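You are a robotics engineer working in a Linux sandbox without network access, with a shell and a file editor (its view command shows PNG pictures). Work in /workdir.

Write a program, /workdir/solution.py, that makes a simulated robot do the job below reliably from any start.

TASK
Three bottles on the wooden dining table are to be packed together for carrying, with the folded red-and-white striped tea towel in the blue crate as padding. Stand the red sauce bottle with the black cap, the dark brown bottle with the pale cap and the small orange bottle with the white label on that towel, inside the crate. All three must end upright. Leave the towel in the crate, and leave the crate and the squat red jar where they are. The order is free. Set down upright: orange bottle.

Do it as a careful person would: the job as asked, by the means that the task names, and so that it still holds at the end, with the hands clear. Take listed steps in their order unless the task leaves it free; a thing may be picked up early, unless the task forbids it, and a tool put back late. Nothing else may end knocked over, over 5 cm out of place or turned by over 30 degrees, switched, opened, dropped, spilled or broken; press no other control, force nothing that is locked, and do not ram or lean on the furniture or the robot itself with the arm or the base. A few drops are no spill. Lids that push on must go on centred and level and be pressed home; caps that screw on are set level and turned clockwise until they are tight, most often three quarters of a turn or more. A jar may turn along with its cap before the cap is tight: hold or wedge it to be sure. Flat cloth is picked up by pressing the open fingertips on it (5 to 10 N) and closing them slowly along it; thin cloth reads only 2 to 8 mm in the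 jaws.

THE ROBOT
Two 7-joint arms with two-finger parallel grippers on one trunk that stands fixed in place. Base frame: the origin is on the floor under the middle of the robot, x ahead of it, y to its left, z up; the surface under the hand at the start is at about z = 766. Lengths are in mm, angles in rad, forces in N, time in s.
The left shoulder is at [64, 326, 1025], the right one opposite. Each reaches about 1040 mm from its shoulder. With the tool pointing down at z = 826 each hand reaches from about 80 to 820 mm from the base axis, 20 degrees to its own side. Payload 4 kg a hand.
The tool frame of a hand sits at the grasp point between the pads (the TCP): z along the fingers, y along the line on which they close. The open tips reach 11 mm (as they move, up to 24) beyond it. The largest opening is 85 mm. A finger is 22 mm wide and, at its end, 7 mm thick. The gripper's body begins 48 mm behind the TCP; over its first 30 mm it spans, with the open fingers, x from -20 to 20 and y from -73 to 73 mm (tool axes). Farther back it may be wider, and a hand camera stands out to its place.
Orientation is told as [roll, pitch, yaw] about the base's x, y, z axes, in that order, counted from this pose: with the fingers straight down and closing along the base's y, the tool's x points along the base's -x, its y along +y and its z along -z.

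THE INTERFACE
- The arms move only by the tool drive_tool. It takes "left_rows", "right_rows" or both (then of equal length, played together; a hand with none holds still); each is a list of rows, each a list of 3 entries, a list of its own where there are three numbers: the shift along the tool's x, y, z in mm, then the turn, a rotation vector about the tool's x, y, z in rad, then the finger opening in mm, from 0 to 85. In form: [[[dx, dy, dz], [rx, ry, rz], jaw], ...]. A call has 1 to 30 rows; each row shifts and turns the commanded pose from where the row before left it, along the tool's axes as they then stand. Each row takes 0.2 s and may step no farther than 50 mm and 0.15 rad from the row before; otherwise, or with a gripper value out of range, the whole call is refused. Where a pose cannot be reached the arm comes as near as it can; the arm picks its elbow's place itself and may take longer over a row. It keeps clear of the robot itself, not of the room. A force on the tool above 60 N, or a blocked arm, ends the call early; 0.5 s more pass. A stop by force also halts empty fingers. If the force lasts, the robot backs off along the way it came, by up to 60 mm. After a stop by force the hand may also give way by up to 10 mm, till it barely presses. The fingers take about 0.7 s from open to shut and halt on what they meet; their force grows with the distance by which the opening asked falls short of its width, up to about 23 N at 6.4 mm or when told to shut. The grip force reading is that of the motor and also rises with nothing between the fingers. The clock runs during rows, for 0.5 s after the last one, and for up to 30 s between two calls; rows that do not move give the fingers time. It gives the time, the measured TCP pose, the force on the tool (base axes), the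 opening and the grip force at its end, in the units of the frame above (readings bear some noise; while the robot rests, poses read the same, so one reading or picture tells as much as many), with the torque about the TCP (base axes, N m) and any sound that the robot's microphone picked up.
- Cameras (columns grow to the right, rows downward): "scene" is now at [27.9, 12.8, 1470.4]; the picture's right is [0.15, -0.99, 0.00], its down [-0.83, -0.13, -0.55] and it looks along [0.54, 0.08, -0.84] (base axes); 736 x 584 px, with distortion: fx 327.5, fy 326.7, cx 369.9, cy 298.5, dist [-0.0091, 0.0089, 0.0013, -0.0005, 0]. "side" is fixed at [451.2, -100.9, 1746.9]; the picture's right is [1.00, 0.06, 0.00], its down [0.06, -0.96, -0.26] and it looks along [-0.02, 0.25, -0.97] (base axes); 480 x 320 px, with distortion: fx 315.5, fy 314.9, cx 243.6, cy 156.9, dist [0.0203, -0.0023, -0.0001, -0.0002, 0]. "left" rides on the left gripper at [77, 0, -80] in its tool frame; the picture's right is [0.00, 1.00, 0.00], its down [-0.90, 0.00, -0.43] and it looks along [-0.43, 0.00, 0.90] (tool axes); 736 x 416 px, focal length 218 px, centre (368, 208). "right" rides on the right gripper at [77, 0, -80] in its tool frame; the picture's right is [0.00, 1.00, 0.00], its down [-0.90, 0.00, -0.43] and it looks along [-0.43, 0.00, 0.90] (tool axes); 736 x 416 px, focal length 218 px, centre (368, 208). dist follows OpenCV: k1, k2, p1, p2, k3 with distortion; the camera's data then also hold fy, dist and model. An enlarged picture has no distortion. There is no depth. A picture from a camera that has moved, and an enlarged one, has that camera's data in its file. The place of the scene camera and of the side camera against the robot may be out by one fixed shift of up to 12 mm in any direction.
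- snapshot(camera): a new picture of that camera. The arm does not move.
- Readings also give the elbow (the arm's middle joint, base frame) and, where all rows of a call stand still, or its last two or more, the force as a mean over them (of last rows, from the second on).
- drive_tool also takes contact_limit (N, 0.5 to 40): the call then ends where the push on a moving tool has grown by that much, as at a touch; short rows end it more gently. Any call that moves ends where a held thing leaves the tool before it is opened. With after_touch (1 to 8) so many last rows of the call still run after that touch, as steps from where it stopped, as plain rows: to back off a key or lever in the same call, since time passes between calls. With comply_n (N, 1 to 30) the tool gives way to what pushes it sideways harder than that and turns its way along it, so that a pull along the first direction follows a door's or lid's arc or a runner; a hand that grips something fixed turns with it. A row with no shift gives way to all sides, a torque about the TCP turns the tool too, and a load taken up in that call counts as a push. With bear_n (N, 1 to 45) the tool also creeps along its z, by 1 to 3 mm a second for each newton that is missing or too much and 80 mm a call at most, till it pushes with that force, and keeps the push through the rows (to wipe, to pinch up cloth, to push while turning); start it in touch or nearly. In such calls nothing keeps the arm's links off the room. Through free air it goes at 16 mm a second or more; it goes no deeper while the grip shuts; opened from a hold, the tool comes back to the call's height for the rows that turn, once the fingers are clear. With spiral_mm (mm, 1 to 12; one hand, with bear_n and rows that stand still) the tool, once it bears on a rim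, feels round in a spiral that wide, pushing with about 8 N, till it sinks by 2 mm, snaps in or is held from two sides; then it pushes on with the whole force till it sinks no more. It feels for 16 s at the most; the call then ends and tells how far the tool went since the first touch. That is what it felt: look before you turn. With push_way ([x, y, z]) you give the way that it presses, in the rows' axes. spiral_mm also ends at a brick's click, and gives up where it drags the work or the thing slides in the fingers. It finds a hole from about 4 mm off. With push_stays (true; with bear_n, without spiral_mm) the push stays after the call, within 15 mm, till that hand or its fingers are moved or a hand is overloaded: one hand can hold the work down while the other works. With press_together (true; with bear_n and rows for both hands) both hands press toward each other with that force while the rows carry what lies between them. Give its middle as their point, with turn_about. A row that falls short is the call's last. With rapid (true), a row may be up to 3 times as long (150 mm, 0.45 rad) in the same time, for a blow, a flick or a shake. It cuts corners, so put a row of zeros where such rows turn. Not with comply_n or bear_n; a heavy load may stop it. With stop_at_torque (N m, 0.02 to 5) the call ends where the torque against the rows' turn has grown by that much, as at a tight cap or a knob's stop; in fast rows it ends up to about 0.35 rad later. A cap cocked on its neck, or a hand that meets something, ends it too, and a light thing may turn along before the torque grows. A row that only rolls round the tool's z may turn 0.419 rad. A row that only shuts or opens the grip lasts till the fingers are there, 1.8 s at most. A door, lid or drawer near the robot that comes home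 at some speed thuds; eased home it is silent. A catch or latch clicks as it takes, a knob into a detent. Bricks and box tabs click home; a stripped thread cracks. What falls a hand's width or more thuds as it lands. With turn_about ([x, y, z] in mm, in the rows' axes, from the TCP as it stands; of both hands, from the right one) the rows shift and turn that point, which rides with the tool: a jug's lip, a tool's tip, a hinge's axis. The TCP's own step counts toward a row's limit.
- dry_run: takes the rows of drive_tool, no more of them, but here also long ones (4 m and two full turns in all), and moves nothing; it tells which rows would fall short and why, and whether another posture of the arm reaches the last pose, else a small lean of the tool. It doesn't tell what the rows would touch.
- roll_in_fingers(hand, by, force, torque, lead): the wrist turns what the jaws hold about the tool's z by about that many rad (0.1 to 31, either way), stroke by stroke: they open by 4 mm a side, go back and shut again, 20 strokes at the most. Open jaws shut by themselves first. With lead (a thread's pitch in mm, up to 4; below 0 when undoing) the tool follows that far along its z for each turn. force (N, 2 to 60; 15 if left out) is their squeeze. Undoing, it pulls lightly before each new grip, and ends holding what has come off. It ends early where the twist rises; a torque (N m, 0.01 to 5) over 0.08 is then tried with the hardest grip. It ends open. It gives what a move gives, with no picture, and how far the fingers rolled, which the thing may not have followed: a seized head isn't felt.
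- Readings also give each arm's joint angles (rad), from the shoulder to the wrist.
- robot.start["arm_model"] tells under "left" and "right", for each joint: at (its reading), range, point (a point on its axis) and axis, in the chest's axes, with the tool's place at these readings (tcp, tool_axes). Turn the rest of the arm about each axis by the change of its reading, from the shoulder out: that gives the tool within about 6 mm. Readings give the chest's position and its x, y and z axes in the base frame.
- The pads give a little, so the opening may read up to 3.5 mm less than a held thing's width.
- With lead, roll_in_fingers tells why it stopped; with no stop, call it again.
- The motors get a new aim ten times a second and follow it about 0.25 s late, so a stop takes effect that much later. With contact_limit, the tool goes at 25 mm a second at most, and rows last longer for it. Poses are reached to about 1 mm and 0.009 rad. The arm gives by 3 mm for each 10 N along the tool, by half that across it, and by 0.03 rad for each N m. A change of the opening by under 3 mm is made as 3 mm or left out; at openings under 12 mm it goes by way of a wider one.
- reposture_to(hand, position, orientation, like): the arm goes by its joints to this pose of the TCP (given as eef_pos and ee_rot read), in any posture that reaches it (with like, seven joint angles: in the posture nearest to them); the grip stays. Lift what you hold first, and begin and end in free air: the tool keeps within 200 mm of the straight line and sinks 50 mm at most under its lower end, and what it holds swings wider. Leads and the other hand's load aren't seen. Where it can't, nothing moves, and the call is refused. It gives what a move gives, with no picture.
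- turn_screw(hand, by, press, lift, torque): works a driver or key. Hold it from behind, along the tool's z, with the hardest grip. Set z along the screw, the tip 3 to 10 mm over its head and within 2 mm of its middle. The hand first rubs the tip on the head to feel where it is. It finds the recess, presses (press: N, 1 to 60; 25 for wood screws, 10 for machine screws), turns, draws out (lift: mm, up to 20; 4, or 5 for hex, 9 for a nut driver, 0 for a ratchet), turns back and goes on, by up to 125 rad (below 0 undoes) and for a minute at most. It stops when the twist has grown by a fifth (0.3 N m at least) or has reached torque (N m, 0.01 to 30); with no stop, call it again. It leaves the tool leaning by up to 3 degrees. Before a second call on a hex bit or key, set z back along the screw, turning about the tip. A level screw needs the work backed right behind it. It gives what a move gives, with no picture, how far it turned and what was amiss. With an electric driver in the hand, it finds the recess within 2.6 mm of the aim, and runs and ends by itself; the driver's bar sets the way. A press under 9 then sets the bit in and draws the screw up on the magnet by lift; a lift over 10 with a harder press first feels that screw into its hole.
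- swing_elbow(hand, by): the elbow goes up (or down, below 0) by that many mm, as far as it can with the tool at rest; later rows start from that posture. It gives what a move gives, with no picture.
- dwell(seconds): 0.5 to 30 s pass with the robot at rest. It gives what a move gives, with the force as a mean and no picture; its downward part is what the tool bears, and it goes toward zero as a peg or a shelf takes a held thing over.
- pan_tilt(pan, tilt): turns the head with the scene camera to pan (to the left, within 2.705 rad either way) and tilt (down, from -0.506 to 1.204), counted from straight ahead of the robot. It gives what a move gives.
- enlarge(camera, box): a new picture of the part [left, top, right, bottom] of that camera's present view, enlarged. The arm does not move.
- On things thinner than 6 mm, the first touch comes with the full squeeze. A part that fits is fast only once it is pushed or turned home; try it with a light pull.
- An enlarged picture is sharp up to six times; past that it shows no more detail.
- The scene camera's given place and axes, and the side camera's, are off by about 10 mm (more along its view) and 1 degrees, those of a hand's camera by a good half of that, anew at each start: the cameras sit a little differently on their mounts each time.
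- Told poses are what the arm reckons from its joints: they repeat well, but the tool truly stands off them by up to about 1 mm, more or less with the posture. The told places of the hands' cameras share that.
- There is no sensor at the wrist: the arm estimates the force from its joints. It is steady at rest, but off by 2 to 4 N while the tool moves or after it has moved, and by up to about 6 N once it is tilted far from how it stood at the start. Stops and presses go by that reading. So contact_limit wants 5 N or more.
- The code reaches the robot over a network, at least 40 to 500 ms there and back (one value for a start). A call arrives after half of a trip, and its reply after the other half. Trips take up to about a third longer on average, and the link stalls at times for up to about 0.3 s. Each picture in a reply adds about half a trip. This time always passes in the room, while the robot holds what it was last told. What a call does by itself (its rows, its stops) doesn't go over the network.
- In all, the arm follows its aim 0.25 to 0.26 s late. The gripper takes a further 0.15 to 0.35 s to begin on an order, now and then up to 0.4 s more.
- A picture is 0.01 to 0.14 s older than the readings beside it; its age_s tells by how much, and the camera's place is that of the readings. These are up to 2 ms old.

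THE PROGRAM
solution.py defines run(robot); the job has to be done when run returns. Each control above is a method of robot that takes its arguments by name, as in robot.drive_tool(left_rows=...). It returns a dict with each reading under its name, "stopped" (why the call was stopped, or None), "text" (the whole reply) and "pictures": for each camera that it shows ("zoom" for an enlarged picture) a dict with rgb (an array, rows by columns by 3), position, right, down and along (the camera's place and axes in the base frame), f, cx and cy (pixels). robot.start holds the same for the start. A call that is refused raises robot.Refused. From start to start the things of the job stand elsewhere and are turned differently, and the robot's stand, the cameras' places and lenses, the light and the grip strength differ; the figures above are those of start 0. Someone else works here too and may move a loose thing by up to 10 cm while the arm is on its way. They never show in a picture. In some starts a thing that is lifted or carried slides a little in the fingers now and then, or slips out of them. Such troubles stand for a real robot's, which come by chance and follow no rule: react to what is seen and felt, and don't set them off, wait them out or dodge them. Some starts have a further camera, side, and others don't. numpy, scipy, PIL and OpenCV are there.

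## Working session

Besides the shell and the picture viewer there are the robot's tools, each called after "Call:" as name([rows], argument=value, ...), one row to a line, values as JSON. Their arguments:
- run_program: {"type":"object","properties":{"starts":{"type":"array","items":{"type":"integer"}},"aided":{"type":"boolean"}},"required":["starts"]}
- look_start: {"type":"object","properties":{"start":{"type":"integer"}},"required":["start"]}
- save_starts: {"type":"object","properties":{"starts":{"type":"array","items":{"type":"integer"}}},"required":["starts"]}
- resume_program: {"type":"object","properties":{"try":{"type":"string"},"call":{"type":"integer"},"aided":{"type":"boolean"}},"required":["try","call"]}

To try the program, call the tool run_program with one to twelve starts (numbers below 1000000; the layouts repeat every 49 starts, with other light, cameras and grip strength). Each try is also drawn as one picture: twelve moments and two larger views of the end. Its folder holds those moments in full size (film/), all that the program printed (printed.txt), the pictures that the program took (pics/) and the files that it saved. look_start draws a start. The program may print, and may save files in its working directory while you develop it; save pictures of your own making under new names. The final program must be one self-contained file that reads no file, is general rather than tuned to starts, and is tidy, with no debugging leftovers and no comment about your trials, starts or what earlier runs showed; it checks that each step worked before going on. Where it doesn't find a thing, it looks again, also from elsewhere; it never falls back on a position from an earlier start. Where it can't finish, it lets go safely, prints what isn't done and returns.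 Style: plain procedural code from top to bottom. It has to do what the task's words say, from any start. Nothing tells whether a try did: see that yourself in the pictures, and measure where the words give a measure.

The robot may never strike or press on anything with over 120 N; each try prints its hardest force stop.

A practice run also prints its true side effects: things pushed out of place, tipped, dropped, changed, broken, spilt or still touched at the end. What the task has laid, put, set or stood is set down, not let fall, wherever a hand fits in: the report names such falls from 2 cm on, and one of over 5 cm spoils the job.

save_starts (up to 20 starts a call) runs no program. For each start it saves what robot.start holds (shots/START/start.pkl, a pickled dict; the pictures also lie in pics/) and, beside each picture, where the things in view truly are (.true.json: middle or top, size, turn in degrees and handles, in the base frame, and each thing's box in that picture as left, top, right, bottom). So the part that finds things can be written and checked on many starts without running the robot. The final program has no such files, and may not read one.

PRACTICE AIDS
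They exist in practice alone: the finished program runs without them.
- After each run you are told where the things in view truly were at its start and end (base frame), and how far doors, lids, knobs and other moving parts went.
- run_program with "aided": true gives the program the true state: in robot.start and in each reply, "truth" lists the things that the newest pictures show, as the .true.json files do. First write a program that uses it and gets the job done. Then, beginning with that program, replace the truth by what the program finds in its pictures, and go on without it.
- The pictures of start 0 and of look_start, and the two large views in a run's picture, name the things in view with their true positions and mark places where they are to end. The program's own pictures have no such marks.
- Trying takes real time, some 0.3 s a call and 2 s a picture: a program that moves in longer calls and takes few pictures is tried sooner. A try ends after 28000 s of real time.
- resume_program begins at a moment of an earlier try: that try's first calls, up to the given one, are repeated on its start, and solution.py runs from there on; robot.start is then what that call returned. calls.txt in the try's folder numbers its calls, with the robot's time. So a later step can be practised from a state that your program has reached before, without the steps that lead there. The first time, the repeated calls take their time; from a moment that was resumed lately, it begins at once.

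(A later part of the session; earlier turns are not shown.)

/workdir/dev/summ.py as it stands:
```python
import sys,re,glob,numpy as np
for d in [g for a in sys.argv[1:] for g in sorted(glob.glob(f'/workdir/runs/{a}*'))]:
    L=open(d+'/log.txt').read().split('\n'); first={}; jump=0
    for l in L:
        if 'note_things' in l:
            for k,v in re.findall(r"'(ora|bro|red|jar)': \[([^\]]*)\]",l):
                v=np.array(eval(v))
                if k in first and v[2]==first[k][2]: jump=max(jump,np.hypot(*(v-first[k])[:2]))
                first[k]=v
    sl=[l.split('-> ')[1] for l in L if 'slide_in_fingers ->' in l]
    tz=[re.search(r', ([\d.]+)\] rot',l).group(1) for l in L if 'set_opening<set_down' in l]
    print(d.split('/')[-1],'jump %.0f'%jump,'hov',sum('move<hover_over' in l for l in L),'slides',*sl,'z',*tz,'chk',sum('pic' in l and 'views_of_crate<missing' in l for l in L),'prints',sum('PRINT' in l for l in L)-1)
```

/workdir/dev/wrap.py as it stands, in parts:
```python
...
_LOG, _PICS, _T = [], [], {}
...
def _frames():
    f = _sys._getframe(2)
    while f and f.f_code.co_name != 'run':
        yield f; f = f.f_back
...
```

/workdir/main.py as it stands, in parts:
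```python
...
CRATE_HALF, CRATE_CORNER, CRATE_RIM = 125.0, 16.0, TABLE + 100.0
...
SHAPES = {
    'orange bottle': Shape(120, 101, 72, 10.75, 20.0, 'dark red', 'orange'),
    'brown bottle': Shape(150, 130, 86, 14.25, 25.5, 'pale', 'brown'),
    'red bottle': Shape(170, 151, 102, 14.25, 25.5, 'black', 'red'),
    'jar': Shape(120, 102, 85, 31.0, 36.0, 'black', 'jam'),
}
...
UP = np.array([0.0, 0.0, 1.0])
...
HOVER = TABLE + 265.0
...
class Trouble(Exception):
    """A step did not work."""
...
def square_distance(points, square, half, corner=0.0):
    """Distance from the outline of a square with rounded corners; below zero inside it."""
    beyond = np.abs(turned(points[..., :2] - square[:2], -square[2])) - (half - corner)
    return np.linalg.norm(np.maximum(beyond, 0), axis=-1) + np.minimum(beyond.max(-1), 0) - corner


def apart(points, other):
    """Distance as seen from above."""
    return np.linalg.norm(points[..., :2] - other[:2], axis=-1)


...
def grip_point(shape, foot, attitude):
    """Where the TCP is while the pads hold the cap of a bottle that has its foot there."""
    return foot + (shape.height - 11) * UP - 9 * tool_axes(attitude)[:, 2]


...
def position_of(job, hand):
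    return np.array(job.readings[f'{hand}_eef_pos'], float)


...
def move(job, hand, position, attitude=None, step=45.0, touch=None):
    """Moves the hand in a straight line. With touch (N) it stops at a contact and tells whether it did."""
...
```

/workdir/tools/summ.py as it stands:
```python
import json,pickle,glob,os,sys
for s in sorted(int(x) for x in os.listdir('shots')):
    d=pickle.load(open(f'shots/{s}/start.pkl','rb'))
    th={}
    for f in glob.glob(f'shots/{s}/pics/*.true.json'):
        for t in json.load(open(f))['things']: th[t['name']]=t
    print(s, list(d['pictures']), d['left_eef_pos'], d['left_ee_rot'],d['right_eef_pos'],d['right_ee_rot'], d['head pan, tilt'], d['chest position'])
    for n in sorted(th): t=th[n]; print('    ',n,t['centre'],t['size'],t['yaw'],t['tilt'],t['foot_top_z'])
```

Call:
run_program(starts=[57,66,67,68,69,70,71,72,73,74,75,76])

```text
start 57: the program ran to its end; ended at 145 s after 107 calls; force stops 0; side effects: none; picture: runs/014_start57/film.png
truly, at the start (base frame, mm): hot sauce bottle middle [421.0, -268.0, 851.0], turned 141.0 degrees; folded tea towel middle [470.0, 30.0, 778.0], turned 90.0 degrees; soy sauce bottle middle [269.0, 332.0, 841.0], turned 22.0 degrees; plant food bottle middle [442.0, 219.0, 826.0], turned -143.0 degrees; jar middle [650.0, 330.0, 826.0], turned 90.0 degrees; recycling crate middle [470.0, 30.0, 816.0], turned 90.0 degrees
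truly, at the end (base frame, mm): hot sauce bottle middle [469.0, -7.0, 872.0], turned -172.0 degrees; folded tea towel middle [470.0, 30.0, 778.0], turned 90.0 degrees; soy sauce bottle middle [441.0, 55.0, 862.0], turned 27.0 degrees; plant food bottle middle [502.0, 45.0, 847.0], turned -143.0 degrees; jar middle [650.0, 330.0, 826.0], turned 90.0 degrees
Trying again: stopped in row 2 (right hand): the held thing left the tool; the commanded pose is now the measured one.
All three bottles stand upright on the towel.

start 66: the program ran to its end; ended at 185 s after 99 calls; force stops 0; side effects: none; picture: runs/014_start66/film.png
truly, at the start (base frame, mm): hot sauce bottle middle [285.0, -221.0, 851.0], turned -130.0 degrees; folded tea towel middle [470.0, 30.0, 778.0], turned 90.0 degrees; soy sauce bottle middle [404.0, 305.0, 841.0], turned 99.0 degrees; plant food bottle middle [693.0, 114.0, 826.0], turned 173.0 degrees; jar middle [650.0, 330.0, 826.0], turned 90.0 degrees; recycling crate middle [470.0, 30.0, 816.0], turned 90.0 degrees
truly, at the end (base frame, mm): hot sauce bottle middle [472.0, -7.0, 872.0], turned 172.0 degrees; folded tea towel middle [470.0, 30.0, 778.0], turned 90.0 degrees; soy sauce bottle middle [443.0, 55.0, 862.0], turned 97.0 degrees; plant food bottle middle [505.0, 43.0, 847.0], turned 171.0 degrees; jar middle [650.0, 330.0, 826.0], turned 90.0 degrees
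All three bottles stand upright on the towel.

start 67: the program ran to its end; ended at 147 s after 98 calls; force stops 0; side effects: none; picture: runs/014_start67/film.png
truly, at the start (base frame, mm): hot sauce bottle middle [410.0, -341.0, 851.0], turned -7.0 degrees; folded tea towel middle [470.0, 30.0, 778.0], turned 90.0 degrees; soy sauce bottle middle [287.0, 375.0, 841.0], turned -172.0 degrees; plant food bottle middle [365.0, 308.0, 826.0], turned -110.0 degrees; recycling crate middle [470.0, 30.0, 816.0], turned 90.0 degrees; jar middle [650.0, 330.0, 826.0], turned 90.0 degrees
truly, at the end (base frame, mm): hot sauce bottle middle [473.0, -7.0, 872.0], turned -35.0 degrees; folded tea towel middle [470.0, 30.0, 778.0], turned 90.0 degrees; soy sauce bottle middle [446.0, 58.0, 862.0], turned -172.0 degrees; plant food bottle middle [507.0, 46.0, 847.0], turned -111.0 degrees; jar middle [650.0, 330.0, 826.0], turned 90.0 degrees
All three bottles stand upright on the towel.

start 68: the program ran to its end; ended at 144 s after 101 calls; force stops 0; side effects: none; picture: runs/014_start68/film.png
truly, at the start (base frame, mm): hot sauce bottle middle [269.0, -244.0, 851.0], turned -90.0 degrees; folded tea towel middle [470.0, 30.0, 778.0], turned 90.0 degrees; soy sauce bottle middle [286.0, 184.0, 841.0], turned -72.0 degrees; plant food bottle middle [460.0, 381.0, 826.0], turned 72.0 degrees; recycling crate middle [470.0, 30.0, 816.0], turned 90.0 degrees; jar middle [650.0, 330.0, 826.0], turned 90.0 degrees
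truly, at the end (base frame, mm): hot sauce bottle middle [474.0, -7.0, 872.0], turned -147.0 degrees; folded tea towel middle [470.0, 30.0, 778.0], turned 90.0 degrees; soy sauce bottle middle [443.0, 54.0, 862.0], turned -73.0 degrees; plant food bottle middle [506.0, 46.0, 847.0], turned 72.0 degrees; jar middle [650.0, 330.0, 826.0], turned 90.0 degrees
All three bottles stand upright on the towel.

start 69: the program ran to its end; ended at 149 s after 113 calls; force stops 0; side effects: none; picture: runs/014_start69/film.png
truly, at the start (base frame, mm): hot sauce bottle middle [270.0, -241.0, 851.0], turned 127.0 degrees; folded tea towel middle [470.0, 30.0, 778.0], turned 90.0 degrees; soy sauce bottle middle [427.0, 233.0, 841.0], turned -24.0 degrees; plant food bottle middle [318.0, 327.0, 826.0], turned -27.0 degrees; recycling crate middle [470.0, 30.0, 816.0], turned 90.0 degrees; jar middle [650.0, 330.0, 826.0], turned 90.0 degrees
truly, at the end (base frame, mm): hot sauce bottle middle [468.0, -5.0, 872.0], turned 148.0 degrees; folded tea towel middle [470.0, 30.0, 778.0], turned 90.0 degrees; soy sauce bottle middle [442.0, 55.0, 862.0], turned -23.0 degrees; plant food bottle middle [506.0, 45.0, 847.0], turned -27.0 degrees; jar middle [650.0, 330.0, 826.0], turned 90.0 degrees
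Trying again: stopped in row 2 (right hand): the held thing left the tool; the commanded pose is now the measured one.
All three bottles stand upright on the towel.

start 70: the program ran to its end; ended at 147 s after 98 calls; force stops 0; side effects: none; picture: runs/014_start70/film.png
truly, at the start (base frame, mm): hot sauce bottle middle [409.0, -179.0, 851.0], turned 131.0 degrees; folded tea towel middle [470.0, 30.0, 778.0], turned 90.0 degrees; soy sauce bottle middle [467.0, 369.0, 841.0], turned 103.0 degrees; plant food bottle middle [619.0, 219.0, 826.0], turned 157.0 degrees; jar middle [650.0, 330.0, 826.0], turned 90.0 degrees; recycling crate middle [470.0, 30.0, 816.0], turned 90.0 degrees
truly, at the end (base frame, mm): hot sauce bottle middle [473.0, -7.0, 872.0], turned 74.0 degrees; folded tea towel middle [470.0, 30.0, 778.0], turned 90.0 degrees; soy sauce bottle middle [443.0, 55.0, 862.0], turned 103.0 degrees; plant food bottle middle [505.0, 46.0, 847.0], turned 157.0 degrees; jar middle [650.0, 330.0, 826.0], turned 90.0 degrees
All three bottles stand upright on the towel.

start 71: the program ran to its end; ended at 154 s after 101 calls; force stops 0; side effects: none; picture: runs/014_start71/film.png
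truly, at the start (base frame, mm): hot sauce bottle middle [429.0, -339.0, 851.0], turned -83.0 degrees; folded tea towel middle [470.0, 30.0, 778.0], turned 90.0 degrees; soy sauce bottle middle [285.0, 293.0, 841.0], turned -100.0 degrees; plant food bottle middle [509.0, 285.0, 826.0], turned 55.0 degrees; recycling crate middle [470.0, 30.0, 816.0], turned 90.0 degrees; jar middle [650.0, 330.0, 826.0], turned 90.0 degrees
truly, at the end (base frame, mm): hot sauce bottle middle [474.0, -7.0, 872.0], turned -112.0 degrees; folded tea towel middle [470.0, 30.0, 778.0], turned 90.0 degrees; soy sauce bottle middle [445.0, 54.0, 862.0], turned -101.0 degrees; plant food bottle middle [506.0, 45.0, 847.0], turned 56.0 degrees; jar middle [650.0, 330.0, 826.0], turned 90.0 degrees
All three bottles stand upright on the towel.

start 72: the program ran to its end; ended at 151 s after 98 calls; force stops 0; side effects: none; picture: runs/014_start72/film.png
truly, at the start (base frame, mm): hot sauce bottle middle [269.0, -208.0, 851.0], turned -142.0 degrees; folded tea towel middle [470.0, 30.0, 778.0], turned 90.0 degrees; soy sauce bottle middle [432.0, 313.0, 841.0], turned 82.0 degrees; plant food bottle middle [270.0, 298.0, 826.0], turned 24.0 degrees; recycling crate middle [470.0, 30.0, 816.0], turned 90.0 degrees; jar middle [650.0, 330.0, 826.0], turned 90.0 degrees
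truly, at the end (base frame, mm): hot sauce bottle middle [474.0, -4.0, 872.0], turned -99.0 degrees; folded tea towel middle [470.0, 30.0, 778.0], turned 90.0 degrees; soy sauce bottle middle [443.0, 56.0, 862.0], turned 79.0 degrees; plant food bottle middle [507.0, 45.0, 847.0], turned 24.0 degrees; jar middle [650.0, 330.0, 826.0], turned 90.0 degrees
All three bottles stand upright on the towel.

start 73: the program ran to its end; ended at 138 s after 98 calls; force stops 0; side effects: none; picture: runs/014_start73/film.png
truly, at the start (base frame, mm): hot sauce bottle middle [466.0, -391.0, 851.0], turned 68.0 degrees; folded tea towel middle [470.0, 30.0, 778.0], turned 90.0 degrees; soy sauce bottle middle [398.0, 293.0, 841.0], turned 149.0 degrees; plant food bottle middle [562.0, 334.0, 826.0], turned -63.0 degrees; jar middle [650.0, 330.0, 826.0], turned 90.0 degrees; recycling crate middle [470.0, 30.0, 816.0], turned 90.0 degrees
truly, at the end (base frame, mm): hot sauce bottle middle [474.0, -6.0, 872.0], turned 54.0 degrees; folded tea towel middle [470.0, 30.0, 778.0], turned 90.0 degrees; soy sauce bottle middle [442.0, 54.0, 862.0], turned 149.0 degrees; plant food bottle middle [506.0, 45.0, 847.0], turned -63.0 degrees; jar middle [650.0, 330.0, 826.0], turned 90.0 degrees
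All three bottles stand upright on the towel.

start 74: the program ran to its end; ended at 167 s after 119 calls; force stops 0; side effects: none; picture: runs/014_start74/film.png
truly, at the start (base frame, mm): hot sauce bottle middle [528.0, -201.0, 851.0], turned 180.0 degrees; folded tea towel middle [470.0, 30.0, 778.0], turned 90.0 degrees; soy sauce bottle middle [311.0, 294.0, 841.0], turned 108.0 degrees; plant food bottle middle [632.0, 178.0, 826.0], turned -17.0 degrees; recycling crate middle [470.0, 30.0, 816.0], turned 90.0 degrees; jar middle [650.0, 330.0, 826.0], turned 90.0 degrees
truly, at the end (base frame, mm): hot sauce bottle middle [471.0, -6.0, 872.0], turned 152.0 degrees; folded tea towel middle [470.0, 30.0, 778.0], turned 90.0 degrees; soy sauce bottle middle [446.0, 55.0, 862.0], turned 109.0 degrees; plant food bottle middle [506.0, 45.0, 847.0], turned -13.0 degrees; jar middle [650.0, 330.0, 826.0], turned 90.0 degrees
Trying again: stopped in row 2 (right hand): the held thing left the tool; the commanded pose is now the measured one.
Trying again: stopped in row 2 (right hand): the held thing left the tool; the commanded pose is now the measured one.
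All three bottles stand upright on the towel.

start 75: the program ran to its end; ended at 152 s after 98 calls; force stops 0; side effects: none; picture: runs/014_start75/film.png
truly, at the start (base frame, mm): hot sauce bottle middle [277.0, -109.0, 851.0], turned -111.0 degrees; folded tea towel middle [470.0, 30.0, 778.0], turned 90.0 degrees; soy sauce bottle middle [300.0, 442.0, 841.0], turned 113.0 degrees; plant food bottle middle [606.0, 241.0, 826.0], turned 133.0 degrees; recycling crate middle [470.0, 30.0, 816.0], turned 90.0 degrees; jar middle [650.0, 330.0, 826.0], turned 90.0 degrees
truly, at the end (base frame, mm): hot sauce bottle middle [469.0, -7.0, 872.0], turned -82.0 degrees; folded tea towel middle [470.0, 30.0, 778.0], turned 90.0 degrees; soy sauce bottle middle [447.0, 60.0, 862.0], turned 113.0 degrees; plant food bottle middle [505.0, 45.0, 847.0], turned 133.0 degrees; jar middle [650.0, 330.0, 826.0], turned 90.0 degrees
All three bottles stand upright on the towel.

start 76: the program ran to its end; ended at 139 s after 95 calls; force stops 0; side effects: none; picture: runs/014_start76/film.png
truly, at the start (base frame, mm): hot sauce bottle middle [543.0, -161.0, 851.0], turned 76.0 degrees; folded tea towel middle [470.0, 30.0, 778.0], turned 90.0 degrees; soy sauce bottle middle [298.0, 189.0, 841.0], turned 167.0 degrees; plant food bottle middle [515.0, 260.0, 826.0], turned -124.0 degrees; recycling crate middle [470.0, 30.0, 816.0], turned 90.0 degrees; jar middle [650.0, 330.0, 826.0], turned 90.0 degrees
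truly, at the end (base frame, mm): hot sauce bottle middle [474.0, -8.0, 872.0], turned 32.0 degrees; folded tea towel middle [470.0, 30.0, 778.0], turned 90.0 degrees; soy sauce bottle middle [446.0, 55.0, 862.0], turned 167.0 degrees; plant food bottle middle [506.0, 46.0, 847.0], turned -124.0 degrees; jar middle [650.0, 330.0, 826.0], turned 90.0 degrees
All three bottles stand upright on the towel.
```

```bash
cd /workdir && python dev/summ.py 014 && grep -n -B6 -A12 "left the tool" runs/014_start74/log.txt | cut -c1-230 | head -70; cat runs/014_start74/calls.txt | sed -n 70,100p | cut -c1-250
```

```text
014_start57 jump 20 hov 4 slides 0.0 0.0 -0.5 z 905.3 940.6 954.5 chk 1 prints 1
014_start66 jump 25 hov 4 slides 2.0 8.5 0.5 -1.0 z 913.2 939.7 955.0 chk 1 prints 0
014_start67 jump 27 hov 4 slides -1.0 -2.0 1.0 z 904.9 934.6 955.1 chk 1 prints 0
014_start68 jump 11 hov 5 slides 0.5 0.5 0.5 z 904.3 935.0 955.3 chk 1 prints 0
014_start69 jump 27 hov 6 slides -0.5 6.0 1.0 z 904.5 941.2 955.0 chk 1 prints 1
014_start70 jump 27 hov 4 slides 0.5 0.0 -0.5 z 904.0 935.5 954.2 chk 1 prints 0
014_start71 jump 13 hov 5 slides -1.5 -0.5 -1.0 z 904.4 935.1 953.8 chk 1 prints 0
014_start72 jump 38 hov 4 slides -0.5 0.0 2.0 z 904.2 940.4 955.5 chk 1 prints 0
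014_start73 jump 22 hov 4 slides 1.5 0.0 -1.5 z 905.1 934.8 954.4 chk 1 prints 0
014_start74 jump 40 hov 5 slides 1.0 5.5 0.5 z 911.2 940.5 958.2 chk 1 prints 2
014_start75 jump 38 hov 4 slides -1.5 1.0 2.0 z 904.3 934.7 956.0 chk 1 prints 0
014_start76 jump 28 hov 3 slides -1.5 -1.0 1.0 z 903.9 934.2 955.7 chk 1 prints 0
89-   note_things -> {'red bottle'} {'ora': [506.0, 44.0, 787.0], 'bro': [446.0, 55.0, 787.0], 'red': [529.0, -200.0, 766.0], 'jar': [650.0, 330.0, 766.0]}
90- 112.0 move<grasp<pack                        r [528.0, -199.2, 978.8] rot [-0.0, -0.0, -2.88] gap 60.4 Fz 0.7 q [0.1, 0.5, -0.3, 1.4, 0.1, 1.2, -0.1]   
91-   pic 20 take_view<grasp<pack
92- 114.5 move<grasp<pack                        r [528.4, -201.4, 933.1] rot [-0.0, 0.0, -2.88] gap 60.4 Fz 2.6 q [0.1, 0.5, -0.2, 1.5, 0.1, 1.1, -0.1]   
93-   pic 21 take_view<grasp<pack
94- 116.6 set_opening<grasp<pack                 r [528.8, -200.9, 933.7] rot [0.0, 0.0, -2.88] gap 27.1 Fz 2.1 q [0.1, 0.5, -0.2, 1.5, 0.1, 1.1, -0.1]   
95: 117.8 move<lift<pack                         r [527.8, -201.8, 978.3] rot [0.0, 0.0, -2.88] gap 0.0 Fz 0.0 q [0.1, 0.5, -0.3, 1.5, 0.1, 1.2, -0.1] stopped in row 2 (right hand): the held thing left the tool; the commanded pose
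96:PRINT Trying again: stopped in row 2 (right hand): the held thing left the tool; the commanded pose is now the measured one.
97- 119.8 let_go<pack                            r [527.9, -201.7, 978.3] rot [0.0, 0.0, -2.88] gap 0.0 Fz 0.1 q [0.1, 0.5, -0.3, 1.5, 0.1, 1.2, -0.1]   
98- 121.4 set_opening<let_go<pack                r [527.9, -201.8, 978.3] rot [0.0, 0.0, -2.88] gap 60.0 Fz 0.1 q [0.1, 0.5, -0.3, 1.5, 0.1, 1.2, -0.1]   
99- 122.4 move<rise<let_go                       r [527.3, -202.4, 1031.5] rot [0.0, 0.0, -2.88] gap 60.0 Fz 0.6 q [0.1, 0.4, -0.3, 1.3, 0.1, 1.4, -0.1]   
100-   choose_attitude -> (np.float64(0.6636116109642003), 0.0)
101- 123.7 move<hover_over<pack                   r [529.9, -200.1, 1030.5] rot [0.0, 0.0, -2.48] gap 60.0 Fz 0.7 q [0.1, 0.5, -0.3, 1.3, 0.2, 1.4, 0.3]   
102-   pic 22 take_view<look_for<hover_over
103-   note_things -> {'red bottle'} {'ora': [506.0, 44.0, 787.0], 'bro': [446.0, 55.0, 787.0], 'red': [524.0, -202.0, 766.0], 'jar': [650.0, 330.0, 766.0]}
104- 126.6 move<grasp<pack                        r [523.0, -201.9, 978.7] rot [-0.0, 0.0, -2.48] gap 60.0 Fz 1.5 q [0.1, 0.5, -0.3, 1.5, 0.2, 1.2, 0.3]   
105-   pic 23 take_view<grasp<pack
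106- 129.2 move<grasp<pack                        r [524.9, -202.2, 934.3] rot [-0.0, -0.0, -2.48] gap 60.0 Fz 2.1 q [0.1, 0.5, -0.3, 1.5, 0.2, 1.1, 0.2]   
107-   pic 24 take_view<grasp<pack
108- 130.9 set_opening<grasp<pack                 r [524.9, -202.3, 934.7] rot [-0.0, -0.0, -2.48] gap 27.1 Fz 2.2 q [0.1, 0.5, -0.3, 1.5, 0.2, 1.1, 0.2]   
109: 132.1 move<lift<pack                         r [524.4, -202.0, 979.8] rot [0.0, 0.0, -2.48] gap 0.0 Fz 1.2 q [0.1, 0.5, -0.3, 1.5, 0.2, 1.2, 0.3] stopped in row 2 (right hand): the held thing left the tool; the commanded pose
110:PRINT Trying again: stopped in row 2 (right hand): the held thing left the tool; the commanded pose is now the measured one.
111- 134.1 let_go<pack                            r [524.4, -202.0, 979.7] rot [0.0, 0.0, -2.48] gap 0.0 Fz 1.1 q [0.1, 0.5, -0.3, 1.5, 0.2, 1.2, 0.3]   
112- 135.7 set_opening<let_go<pack                r [524.4, -202.0, 979.7] rot [0.0, 0.0, -2.48] gap 60.4 Fz 1.0 q [0.1, 0.5, -0.3, 1.5, 0.2, 1.2, 0.3]   
113- 136.8 move<rise<let_go                       r [524.0, -202.1, 1030.8] rot [0.0, 0.0, -2.48] gap 60.4 Fz -0.5 q [0.1, 0.4, -0.3, 1.4, 0.1, 1.4, 0.3]   
114-   choose_attitude -> (np.float64(-0.13770704994974897), 0.0)
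115- 138.7 move<hover_over<pack                   r [524.3, -202.3, 1030.5] rot [-0.0, -0.0, 3.01] gap 60.4 Fz 0.7 q [0.2, 0.4, -0.2, 1.4, 0.1, 1.4, -0.5]   
116-   pic 25 take_view<look_for<hover_over
117-   note_things -> {'red bottle'} {'ora': [506.0, 44.0, 787.0], 'bro': [446.0, 55.0, 787.0], 'red': [528.0, -200.0, 766.0], 'jar': [650.0, 330.0, 766.0]}
118- 141.7 move<grasp<pack                        r [528.7, -200.5, 979.3] rot [-0.0, -0.0, 3.0] gap 60.4 Fz 2.0 q [0.2, 0.5, -0.1, 1.4, 0.1, 1.2, -0.5]   
119-   pic 26 take_view<grasp<pack
120- 144.2 move<grasp<pack                        r [526.6, -199.3, 933.7] rot [0.01, 0.0, 3.0] gap 60.4 Fz 1.8 q [0.2, 0.5, -0.1, 1.5, 0.1, 1.1, -0.5]   
121-   pic 27 take_view<grasp<pack
122- 145.8 set_opening<grasp<pack                 r [526.6, -199.6, 933.6] rot [0.0, 0.01, 3.01] gap 27.1 Fz 1.5 q [0.2, 0.5, -0.1, 1.5, 0.1, 1.1, -0.5]   
70 105.5 s reposture_to
71 105.6 s dry_run
72 108.3 s drive_tool
73 108.4 s snapshot
74 112.0 s drive_tool
75 112.1 s snapshot
76 114.5 s drive_tool
77 114.6 s snapshot
78 116.6 s drive_tool
79 117.8 s drive_tool
80 119.8 s dwell
81 121.4 s drive_tool
82 122.4 s drive_tool
83 122.5 s dry_run
84 123.7 s drive_tool
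85 123.8 s snapshot
86 126.6 s drive_tool
87 126.7 s snapshot
88 129.2 s drive_tool
89 129.2 s snapshot
90 130.9 s drive_tool
91 132.1 s drive_tool
92 134.1 s dwell
93 135.7 s drive_tool
94 136.8 s drive_tool
95 136.9 s dry_run
96 138.7 s drive_tool
97 138.8 s snapshot
98 141.7 s drive_tool
99 141.7 s snapshot
100 144.2 s drive_tool
```

View /workdir/runs/014_start74/film.png

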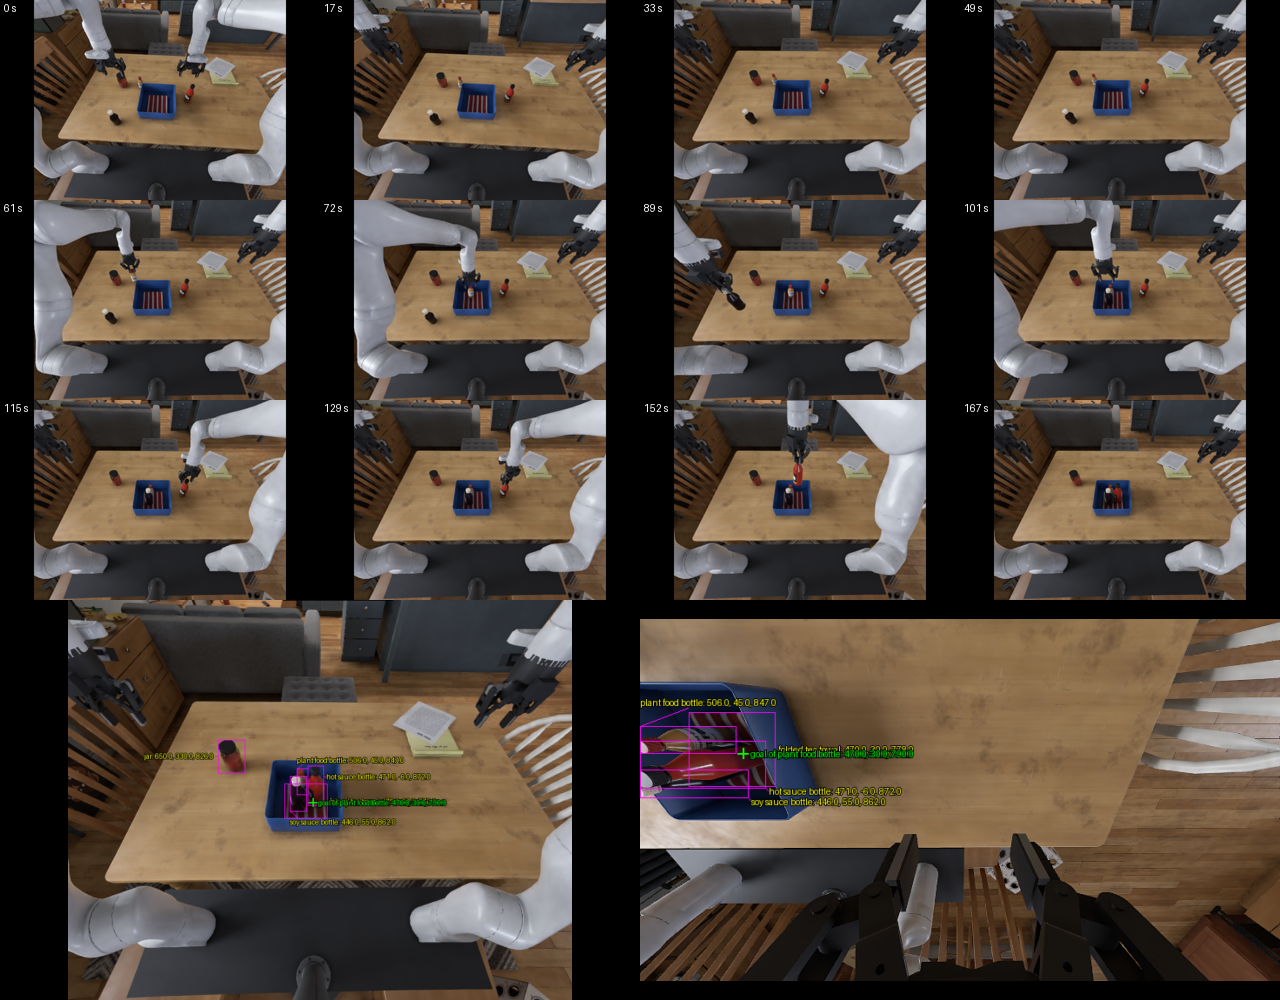

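```bash
cd /workdir && grep -l "left the tool" runs/*/printed.txt runs/*/log.txt 2>/dev/null | sort -u; echo; for f in $(grep -l "left the tool" runs/*/log.txt); do echo $f; grep -B1 "move<lift.*left the tool" $f | cut -c1-200; done; echo; grep -h "slide_in_fingers ->" runs/01[234]*/log.txt | awk '{print $3}' | sort -n | tr '\n' ' '
```

```text
runs/004_start1/printed.txt
runs/005_start10/log.txt
runs/005_start12/log.txt
runs/005_start8/log.txt
runs/006_start15/log.txt
runs/006_start16/log.txt
runs/006_start18/log.txt
runs/006_start22/log.txt
runs/007_start16/log.txt
runs/007_start36/log.txt
runs/010_start11/log.txt
runs/010_start31/log.txt
runs/010_start4/log.txt
runs/012_start60/log.txt
runs/012_start60/printed.txt
runs/013_start57/log.txt
runs/013_start57/printed.txt
runs/014_start57/log.txt
runs/014_start57/printed.txt
runs/014_start69/log.txt
runs/014_start69/printed.txt
runs/014_start74/log.txt
runs/014_start74/printed.txt

runs/005_start10/log.txt
runs/005_start12/log.txt
runs/005_start8/log.txt
runs/006_start15/log.txt
runs/006_start16/log.txt
runs/006_start18/log.txt
runs/006_start22/log.txt
runs/007_start16/log.txt
runs/007_start36/log.txt
runs/010_start11/log.txt
runs/010_start31/log.txt
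runs/010_start4/log.txt
runs/012_start60/log.txt
  68.4 set_opening<grasp<pack                 l [650.7, 127.6, 883.4] rot [-0.01, 0.3, 2.82] gap 21.3 Fz 1.7 q [0.2, 0.7, -0.3, 1.4, 0.3, 0.7, -0.2]   hot[451, -322, 851]/0 soy[259, 104, 841]/0 pla[65
  69.8 move<lift<pack                         l [649.9, 127.7, 928.5] rot [0.0, 0.3, 2.83] gap 0.0 Fz 0.9 q [0.2, 0.7, -0.3, 1.4, 0.2, 0.8, -0.2] stopped in row 2 (left hand): the held thing left the 
runs/013_start57/log.txt
  76.1 set_opening<grasp<pack                 l [442.1, 220.0, 883.6] rot [0.0, -0.0, 2.37] gap 21.1 Fz 0.4 q [0.0, 0.4, -0.4, 1.9, 0.2, 0.8, 0.3]   
  77.3 move<lift<pack                         l [442.0, 219.9, 929.4] rot [-0.0, 0.0, 2.37] gap 0.0 Fz 1.5 q [-0.0, 0.4, -0.4, 1.8, 0.2, 1.0, 0.3] stopped in row 2 (left hand): the held thing left the
runs/014_start57/log.txt
 110.6 set_opening<grasp<pack                 r [420.0, -268.3, 934.0] rot [0.0, 0.0, -2.98] gap 27.3 Fz 0.3 q [-0.0, 0.3, -0.2, 1.9, 0.1, 0.9, -0.1]   
 111.8 move<lift<pack                         r [420.6, -268.7, 979.5] rot [0.0, 0.0, -2.99] gap 0.0 Fz -1.3 q [-0.0, 0.2, -0.3, 1.8, 0.1, 1.1, -0.1] stopped in row 2 (right hand): the held thing left
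runs/014_start69/log.txt
 113.9 set_opening<grasp<pack                 r [267.8, -241.7, 934.0] rot [0.0, -0.0, -2.74] gap 27.1 Fz -1.0 q [-0.1, -0.0, -0.5, 2.3, -0.0, 0.9, 0.0]   
 115.2 move<lift<pack                         r [268.0, -241.6, 979.2] rot [0.0, -0.0, -2.74] gap 0.0 Fz -1.2 q [-0.1, -0.1, -0.4, 2.2, -0.1, 1.1, 0.1] stopped in row 2 (right hand): the held thing le
runs/014_start74/log.txt
 116.6 set_opening<grasp<pack                 r [528.8, -200.9, 933.7] rot [0.0, 0.0, -2.88] gap 27.1 Fz 2.1 q [0.1, 0.5, -0.2, 1.5, 0.1, 1.1, -0.1]   
 117.8 move<lift<pack                         r [527.8, -201.8, 978.3] rot [0.0, 0.0, -2.88] gap 0.0 Fz 0.0 q [0.1, 0.5, -0.3, 1.5, 0.1, 1.2, -0.1] stopped in row 2 (right hand): the held thing left t
--
 130.9 set_opening<grasp<pack                 r [524.9, -202.3, 934.7] rot [-0.0, -0.0, -2.48] gap 27.1 Fz 2.2 q [0.1, 0.5, -0.3, 1.5, 0.2, 1.1, 0.2]   
 132.1 move<lift<pack                         r [524.4, -202.0, 979.8] rot [0.0, 0.0, -2.48] gap 0.0 Fz 1.2 q [0.1, 0.5, -0.3, 1.5, 0.2, 1.2, 0.3] stopped in row 2 (right hand): the held thing left th

-5.5 -3.0 -3.0 -2.5 -2.0 -2.0 -2.0 -1.5 -1.5 -1.5 -1.5 -1.5 -1.5 -1.5 -1.5 -1.5 -1.5 -1.0 -1.0 -1.0 -1.0 -1.0 -1.0 -1.0 -1.0 -0.5 -0.5 -0.5 -0.5 -0.5 -0.5 -0.5 -0.5 -0.5 -0.5 -0.5 -0.5 -0.5 -0.5 -0.5 -0.5 -0.5 -0.5 -0.5 0.0 0.0 0.0 0.0 0.0 0.0 0.0 0.0 0.0 0.0 0.0 0.0 0.0 0.5 0.5 0.5 0.5 0.5 0.5 0.5 0.5 0.5 0.5 1.0 1.0 1.0 1.0 1.0 1.0 1.0 1.0 1.0 1.0 1.0 1.0 1.0 1.0 1.5 1.5 1.5 1.5 1.5 2.0 2.0 2.0 2.0 2.5 2.5 3.0 5.0 5.5 6.0 8.5 
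```

```bash
cd /workdir && for d in runs/00* runs/010*; do if grep -q -i "left the tool\|slip\|slid" $d/printed.txt 2>/dev/null; then echo $d; grep -i "left the tool\|slip\|slid" $d/printed.txt | cut -c1-200 | head -4; fi; done; ls runs | head -50
```

```text
runs/004_start1
  20.3 lift2    l [416.6, 344.8, 1020.4] [0.002, 0.002, -0.002] F [-1.5, 0.0, -2.4] gap 0.0 35.5 stopped in row 4 (left hand): the held thing left the tool; the commanded pose is now the measured one 
runs/008_start11
    S['log'].append(f"{r['time']:6.1f} {name[:3]} {tag:6s} z {z:7.1f} Fz {r[h+'_ft_force'][2]:5.1f} gap {r[h+'_finger_gap']:5.1f} gf {r[h+'_grip_force']:5.1f} obj {t['centre']} tilt {t['tilt']} slide 
runs/008_start2
    S['log'].append(f"{r['time']:6.1f} {name[:3]} {tag:6s} z {z:7.1f} Fz {r[h+'_ft_force'][2]:5.1f} gap {r[h+'_finger_gap']:5.1f} gf {r[h+'_grip_force']:5.1f} obj {t['centre']} tilt {t['tilt']} slide 
runs/008_start29
    S['log'].append(f"{r['time']:6.1f} {name[:3]} {tag:6s} z {z:7.1f} Fz {r[h+'_ft_force'][2]:5.1f} gap {r[h+'_finger_gap']:5.1f} gf {r[h+'_grip_force']:5.1f} obj {t['centre']} tilt {t['tilt']} slide 
runs/008_start3
    S['log'].append(f"{r['time']:6.1f} {name[:3]} {tag:6s} z {z:7.1f} Fz {r[h+'_ft_force'][2]:5.1f} gap {r[h+'_finger_gap']:5.1f} gf {r[h+'_grip_force']:5.1f} obj {t['centre']} tilt {t['tilt']} slide 
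runs/008_start31
    S['log'].append(f"{r['time']:6.1f} {name[:3]} {tag:6s} z {z:7.1f} Fz {r[h+'_ft_force'][2]:5.1f} gap {r[h+'_finger_gap']:5.1f} gf {r[h+'_grip_force']:5.1f} obj {t['centre']} tilt {t['tilt']} slide 
runs/008_start33
    S['log'].append(f"{r['time']:6.1f} {name[:3]} {tag:6s} z {z:7.1f} Fz {r[h+'_ft_force'][2]:5.1f} gap {r[h+'_finger_gap']:5.1f} gf {r[h+'_grip_force']:5.1f} obj {t['centre']} tilt {t['tilt']} slide 
runs/008_start35
    S['log'].append(f"{r['time']:6.1f} {name[:3]} {tag:6s} z {z:7.1f} Fz {r[h+'_ft_force'][2]:5.1f} gap {r[h+'_finger_gap']:5.1f} gf {r[h+'_grip_force']:5.1f} obj {t['centre']} tilt {t['tilt']} slide 
runs/008_start37
    S['log'].append(f"{r['time']:6.1f} {name[:3]} {tag:6s} z {z:7.1f} Fz {r[h+'_ft_force'][2]:5.1f} gap {r[h+'_finger_gap']:5.1f} gf {r[h+'_grip_force']:5.1f} obj {t['centre']} tilt {t['tilt']} slide 
runs/008_start4
    S['log'].append(f"{r['time']:6.1f} {name[:3]} {tag:6s} z {z:7.1f} Fz {r[h+'_ft_force'][2]:5.1f} gap {r[h+'_finger_gap']:5.1f} gf {r[h+'_grip_force']:5.1f} obj {t['centre']} tilt {t['tilt']} slide 
runs/008_start5
    S['log'].append(f"{r['time']:6.1f} {name[:3]} {tag:6s} z {z:7.1f} Fz {r[h+'_ft_force'][2]:5.1f} gap {r[h+'_finger_gap']:5.1f} gf {r[h+'_grip_force']:5.1f} obj {t['centre']} tilt {t['tilt']} slide 
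003_start0
004_start0
004_start1
004_start2
004_start3
005_start1
005_start10
005_start11
005_start12
005_start13
005_start14
005_start4
005_start5
005_start6
005_start7
005_start8
005_start9
006_start15
006_start16
006_start17
006_start18
006_start19
006_start20
006_start21
006_start22
006_start23
006_start24
006_start25
006_start26
007_start16
007_start36
007_start5
008_start11
008_start2
008_start29
008_start3
008_start31
008_start33
008_start35
008_start37
008_start4
008_start5
009_start2
010_start11
010_start29
010_start3
010_start31
010_start33
010_start37
010_start4
```

```bash
cd /workdir && ls runs/014_start74 && cat > dev/fault.py <<'EOF'

# ---- fault injection (development only)
_MODE = '@MODE@'
_rng = np.random.default_rng(1)
_count = {}
def _first(key, n=1):
    _count[key] = _count.get(key, 0) + 1
    return _count[key] <= n
def _free_shift(job, name, dist):
    for _ in range(200):
        a = _rng.uniform(0, 2*np.pi); p = job.places[name] + dist*np.array([np.cos(a), np.sin(a), 0])
        if square_distance(p, job.crate, CRATE_HALF) > 45 and all(apart(p, q) > 75 for n, q in job.places.items() if n != name) and 220 < p[0] < 720:
            return p
    return job.places[name]
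if 'A' in _MODE:   # the bottle is 100 mm from where the program thinks it is
    _hover = hover_over
    def hover_over(job, hand, name, turn):
        if _first(('A', name)):
            job.places[name] = _free_shift(job, name, 100); _LOG.append(f'FAULT A {name} {job.places[name]}')
        return _hover(job, hand, name, turn)
if 'G' in _MODE:   # the bottle moves after the look from above
    _grasp = grasp
    def grasp(job, hand, name, attitude):
        if _first(('G', name)):
            job.places[name] = _free_shift(job, name, _rng.uniform(15, 100)); _LOG.append(f'FAULT G {name} {job.places[name]}')
            move(job, hand, np.append(grip_point(SHAPES[name], job.places[name], attitude)[:2], HOVER), attitude)
        return _grasp(job, hand, name, attitude)
if 'B' in _MODE:   # only the search with the hands finds bottles
    _nt = note_things
    def note_things(job, view, names):
        st = [f.f_code.co_name for f in _frames()]
        if view['camera'] == 'scene' or 'calibrate' in st:
            return set()
        return _nt(job, view, names)
if 'L' in _MODE:   # slid at the lift
    _slide = slide_in_fingers
    def slide_in_fingers(job, hand, name, attitude):
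        out = _slide(job, hand, name, attitude)
        return 20 if _first(('L', name)) else out
if 'C' in _MODE:   # towel not seen while carrying
    _ntw = note_towel
    def note_towel(job, view):
        fr = list(_frames())
        if 'carry' in [f.f_code.co_name for f in fr]:
            name = next(f.f_locals['name'] for f in fr if isinstance(f.f_locals.get('name'), str))
            if _first(('C', name), 2):
                return False
        return _ntw(job, view)
if 'S' in _MODE:   # trouble at the bottom of the set-down
    _sd = set_down
    def set_down(job, hand, name, spot, attitude):
        if _first(('S', name)):
            resting = grip_point(SHAPES[name], spot, attitude)
            move(job, hand, np.append(resting[:2], position_of(job, hand)[2]), attitude, step=30)
            move(job, hand, resting + 15 * UP, attitude, step=30)
            raise Trouble('FAULT S')
        return _sd(job, hand, name, spot, attitude)
if 'O' in _MODE:   # tallest first
    SLOTS = dict(reversed(list(SLOTS.items())))
EOF
mk(){ (cat main.py dev/wrap.py; sed "s/@MODE@/$1/" dev/fault.py) > solution.py; }; mk AL; python -c "import solution"
cat > dev/mk.sh <<'EOF'
#!/bin/bash
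cd /workdir; (cat main.py dev/wrap.py; sed "s/@MODE@/$1/" dev/fault.py) > solution.py; python -c "import solution"
EOF
chmod +x dev/mk.sh
```

```text
calls.txt
dev.pkl
film
film.png
log.txt
pics
printed.txt
solution.py
```

Call:
run_program(starts=[77,78,79,81], aided=true)

```text
start 77: the program ran to its end; ended at 203 s after 153 calls; force stops 0; side effects: none; picture: runs/015_start77/film.png
truly, at the start (base frame, mm): hot sauce bottle middle [371.0, -384.0, 851.0], turned 4.0 degrees; folded tea towel middle [470.0, 30.0, 778.0], turned 90.0 degrees; soy sauce bottle middle [548.0, 298.0, 841.0], turned -27.0 degrees; plant food bottle middle [643.0, 154.0, 826.0], turned -107.0 degrees; jar middle [650.0, 330.0, 826.0], turned 90.0 degrees; recycling crate middle [470.0, 30.0, 816.0], turned 90.0 degrees
truly, at the end (base frame, mm): hot sauce bottle middle [473.0, -7.0, 872.0], turned -38.0 degrees; folded tea towel middle [470.0, 30.0, 778.0], turned 90.0 degrees; soy sauce bottle middle [447.0, 54.0, 862.0], turned -27.0 degrees; plant food bottle middle [506.0, 46.0, 847.0], turned -107.0 degrees; jar middle [650.0, 330.0, 826.0], turned 90.0 degrees
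Trying again: the orange bottle is not where it was seen.
Trying again: the orange bottle slid in the fingers.
Trying again: the brown bottle slid in the fingers.
Trying again: the red bottle slid in the fingers.
All three bottles stand upright on the towel.

start 78: the program ran to its end; ended at 255 s after 187 calls; force stops 0; side effects: none; picture: runs/015_start78/film.png
truly, at the start (base frame, mm): hot sauce bottle middle [258.0, -242.0, 851.0], turned -170.0 degrees; folded tea towel middle [470.0, 30.0, 778.0], turned 90.0 degrees; soy sauce bottle middle [487.0, 361.0, 841.0], turned 103.0 degrees; plant food bottle middle [413.0, 376.0, 826.0], turned 176.0 degrees; recycling crate middle [470.0, 30.0, 816.0], turned 90.0 degrees; jar middle [650.0, 330.0, 826.0], turned 90.0 degrees
truly, at the end (base frame, mm): hot sauce bottle middle [475.0, -7.0, 872.0], turned 132.0 degrees; folded tea towel middle [470.0, 30.0, 778.0], turned 90.0 degrees; soy sauce bottle middle [445.0, 54.0, 862.0], turned 104.0 degrees; plant food bottle middle [506.0, 45.0, 847.0], turned 172.0 degrees; jar middle [650.0, 330.0, 826.0], turned 90.0 degrees
Trying again: the orange bottle slid in the fingers.
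Trying again: the brown bottle is not where it was seen.
Trying again: stopped in row 2 (left hand): the held thing left the tool; the commanded pose is now the measured one.
Trying again: the brown bottle slid in the fingers.
Trying again: the red bottle is not where it was seen.
Trying again: the red bottle slid in the fingers.
Trying again: stopped in row 2 (right hand): the held thing left the tool; the commanded pose is now the measured one.
All three bottles stand upright on the towel.

start 79: the program ran to its end; ended at 232 s after 158 calls; force stops 0; side effects: none; picture: runs/015_start79/film.png
truly, at the start (base frame, mm): hot sauce bottle middle [311.0, -427.0, 851.0], turned -38.0 degrees; folded tea towel middle [470.0, 30.0, 778.0], turned 90.0 degrees; soy sauce bottle middle [260.0, 134.0, 841.0], turned -52.0 degrees; plant food bottle middle [315.0, 341.0, 826.0], turned -69.0 degrees; recycling crate middle [470.0, 30.0, 816.0], turned 90.0 degrees; jar middle [650.0, 330.0, 826.0], turned 90.0 degrees
truly, at the end (base frame, mm): hot sauce bottle middle [471.0, -8.0, 872.0], turned -70.0 degrees; folded tea towel middle [470.0, 30.0, 778.0], turned 90.0 degrees; soy sauce bottle middle [441.0, 54.0, 862.0], turned -52.0 degrees; plant food bottle middle [503.0, 45.0, 847.0], turned -71.0 degrees; jar middle [650.0, 330.0, 826.0], turned 90.0 degrees
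Trying again: stopped in row 2 (left hand): the held thing left the tool; the commanded pose is now the measured one.
Trying again: the orange bottle slid in the fingers.
Trying again: the brown bottle slid in the fingers.
Trying again: the red bottle slid in the fingers.
All three bottles stand upright on the towel.

start 81: the program ran to its end; ended at 217 s after 146 calls; force stops 0; side effects: none; picture: runs/015_start81/film.png
truly, at the start (base frame, mm): hot sauce bottle middle [449.0, -352.0, 851.0], turned 170.0 degrees; folded tea towel middle [470.0, 30.0, 778.0], turned 90.0 degrees; soy sauce bottle middle [319.0, 439.0, 841.0], turned 14.0 degrees; plant food bottle middle [404.0, 380.0, 826.0], turned 22.0 degrees; jar middle [650.0, 330.0, 826.0], turned 90.0 degrees; recycling crate middle [470.0, 30.0, 816.0], turned 90.0 degrees
truly, at the end (base frame, mm): hot sauce bottle middle [472.0, -6.0, 872.0], turned 127.0 degrees; folded tea towel middle [470.0, 30.0, 778.0], turned 90.0 degrees; soy sauce bottle middle [441.0, 55.0, 862.0], turned 0.0 degrees; plant food bottle middle [507.0, 47.0, 847.0], turned 22.0 degrees; jar middle [650.0, 330.0, 826.0], turned 90.0 degrees
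Trying again: the orange bottle slid in the fingers.
Trying again: the brown bottle slid in the fingers.
Trying again: the red bottle slid in the fingers.
All three bottles stand upright on the towel.
```

```bash
cd /workdir && dev/mk.sh GS
```

```text
(no output)
```

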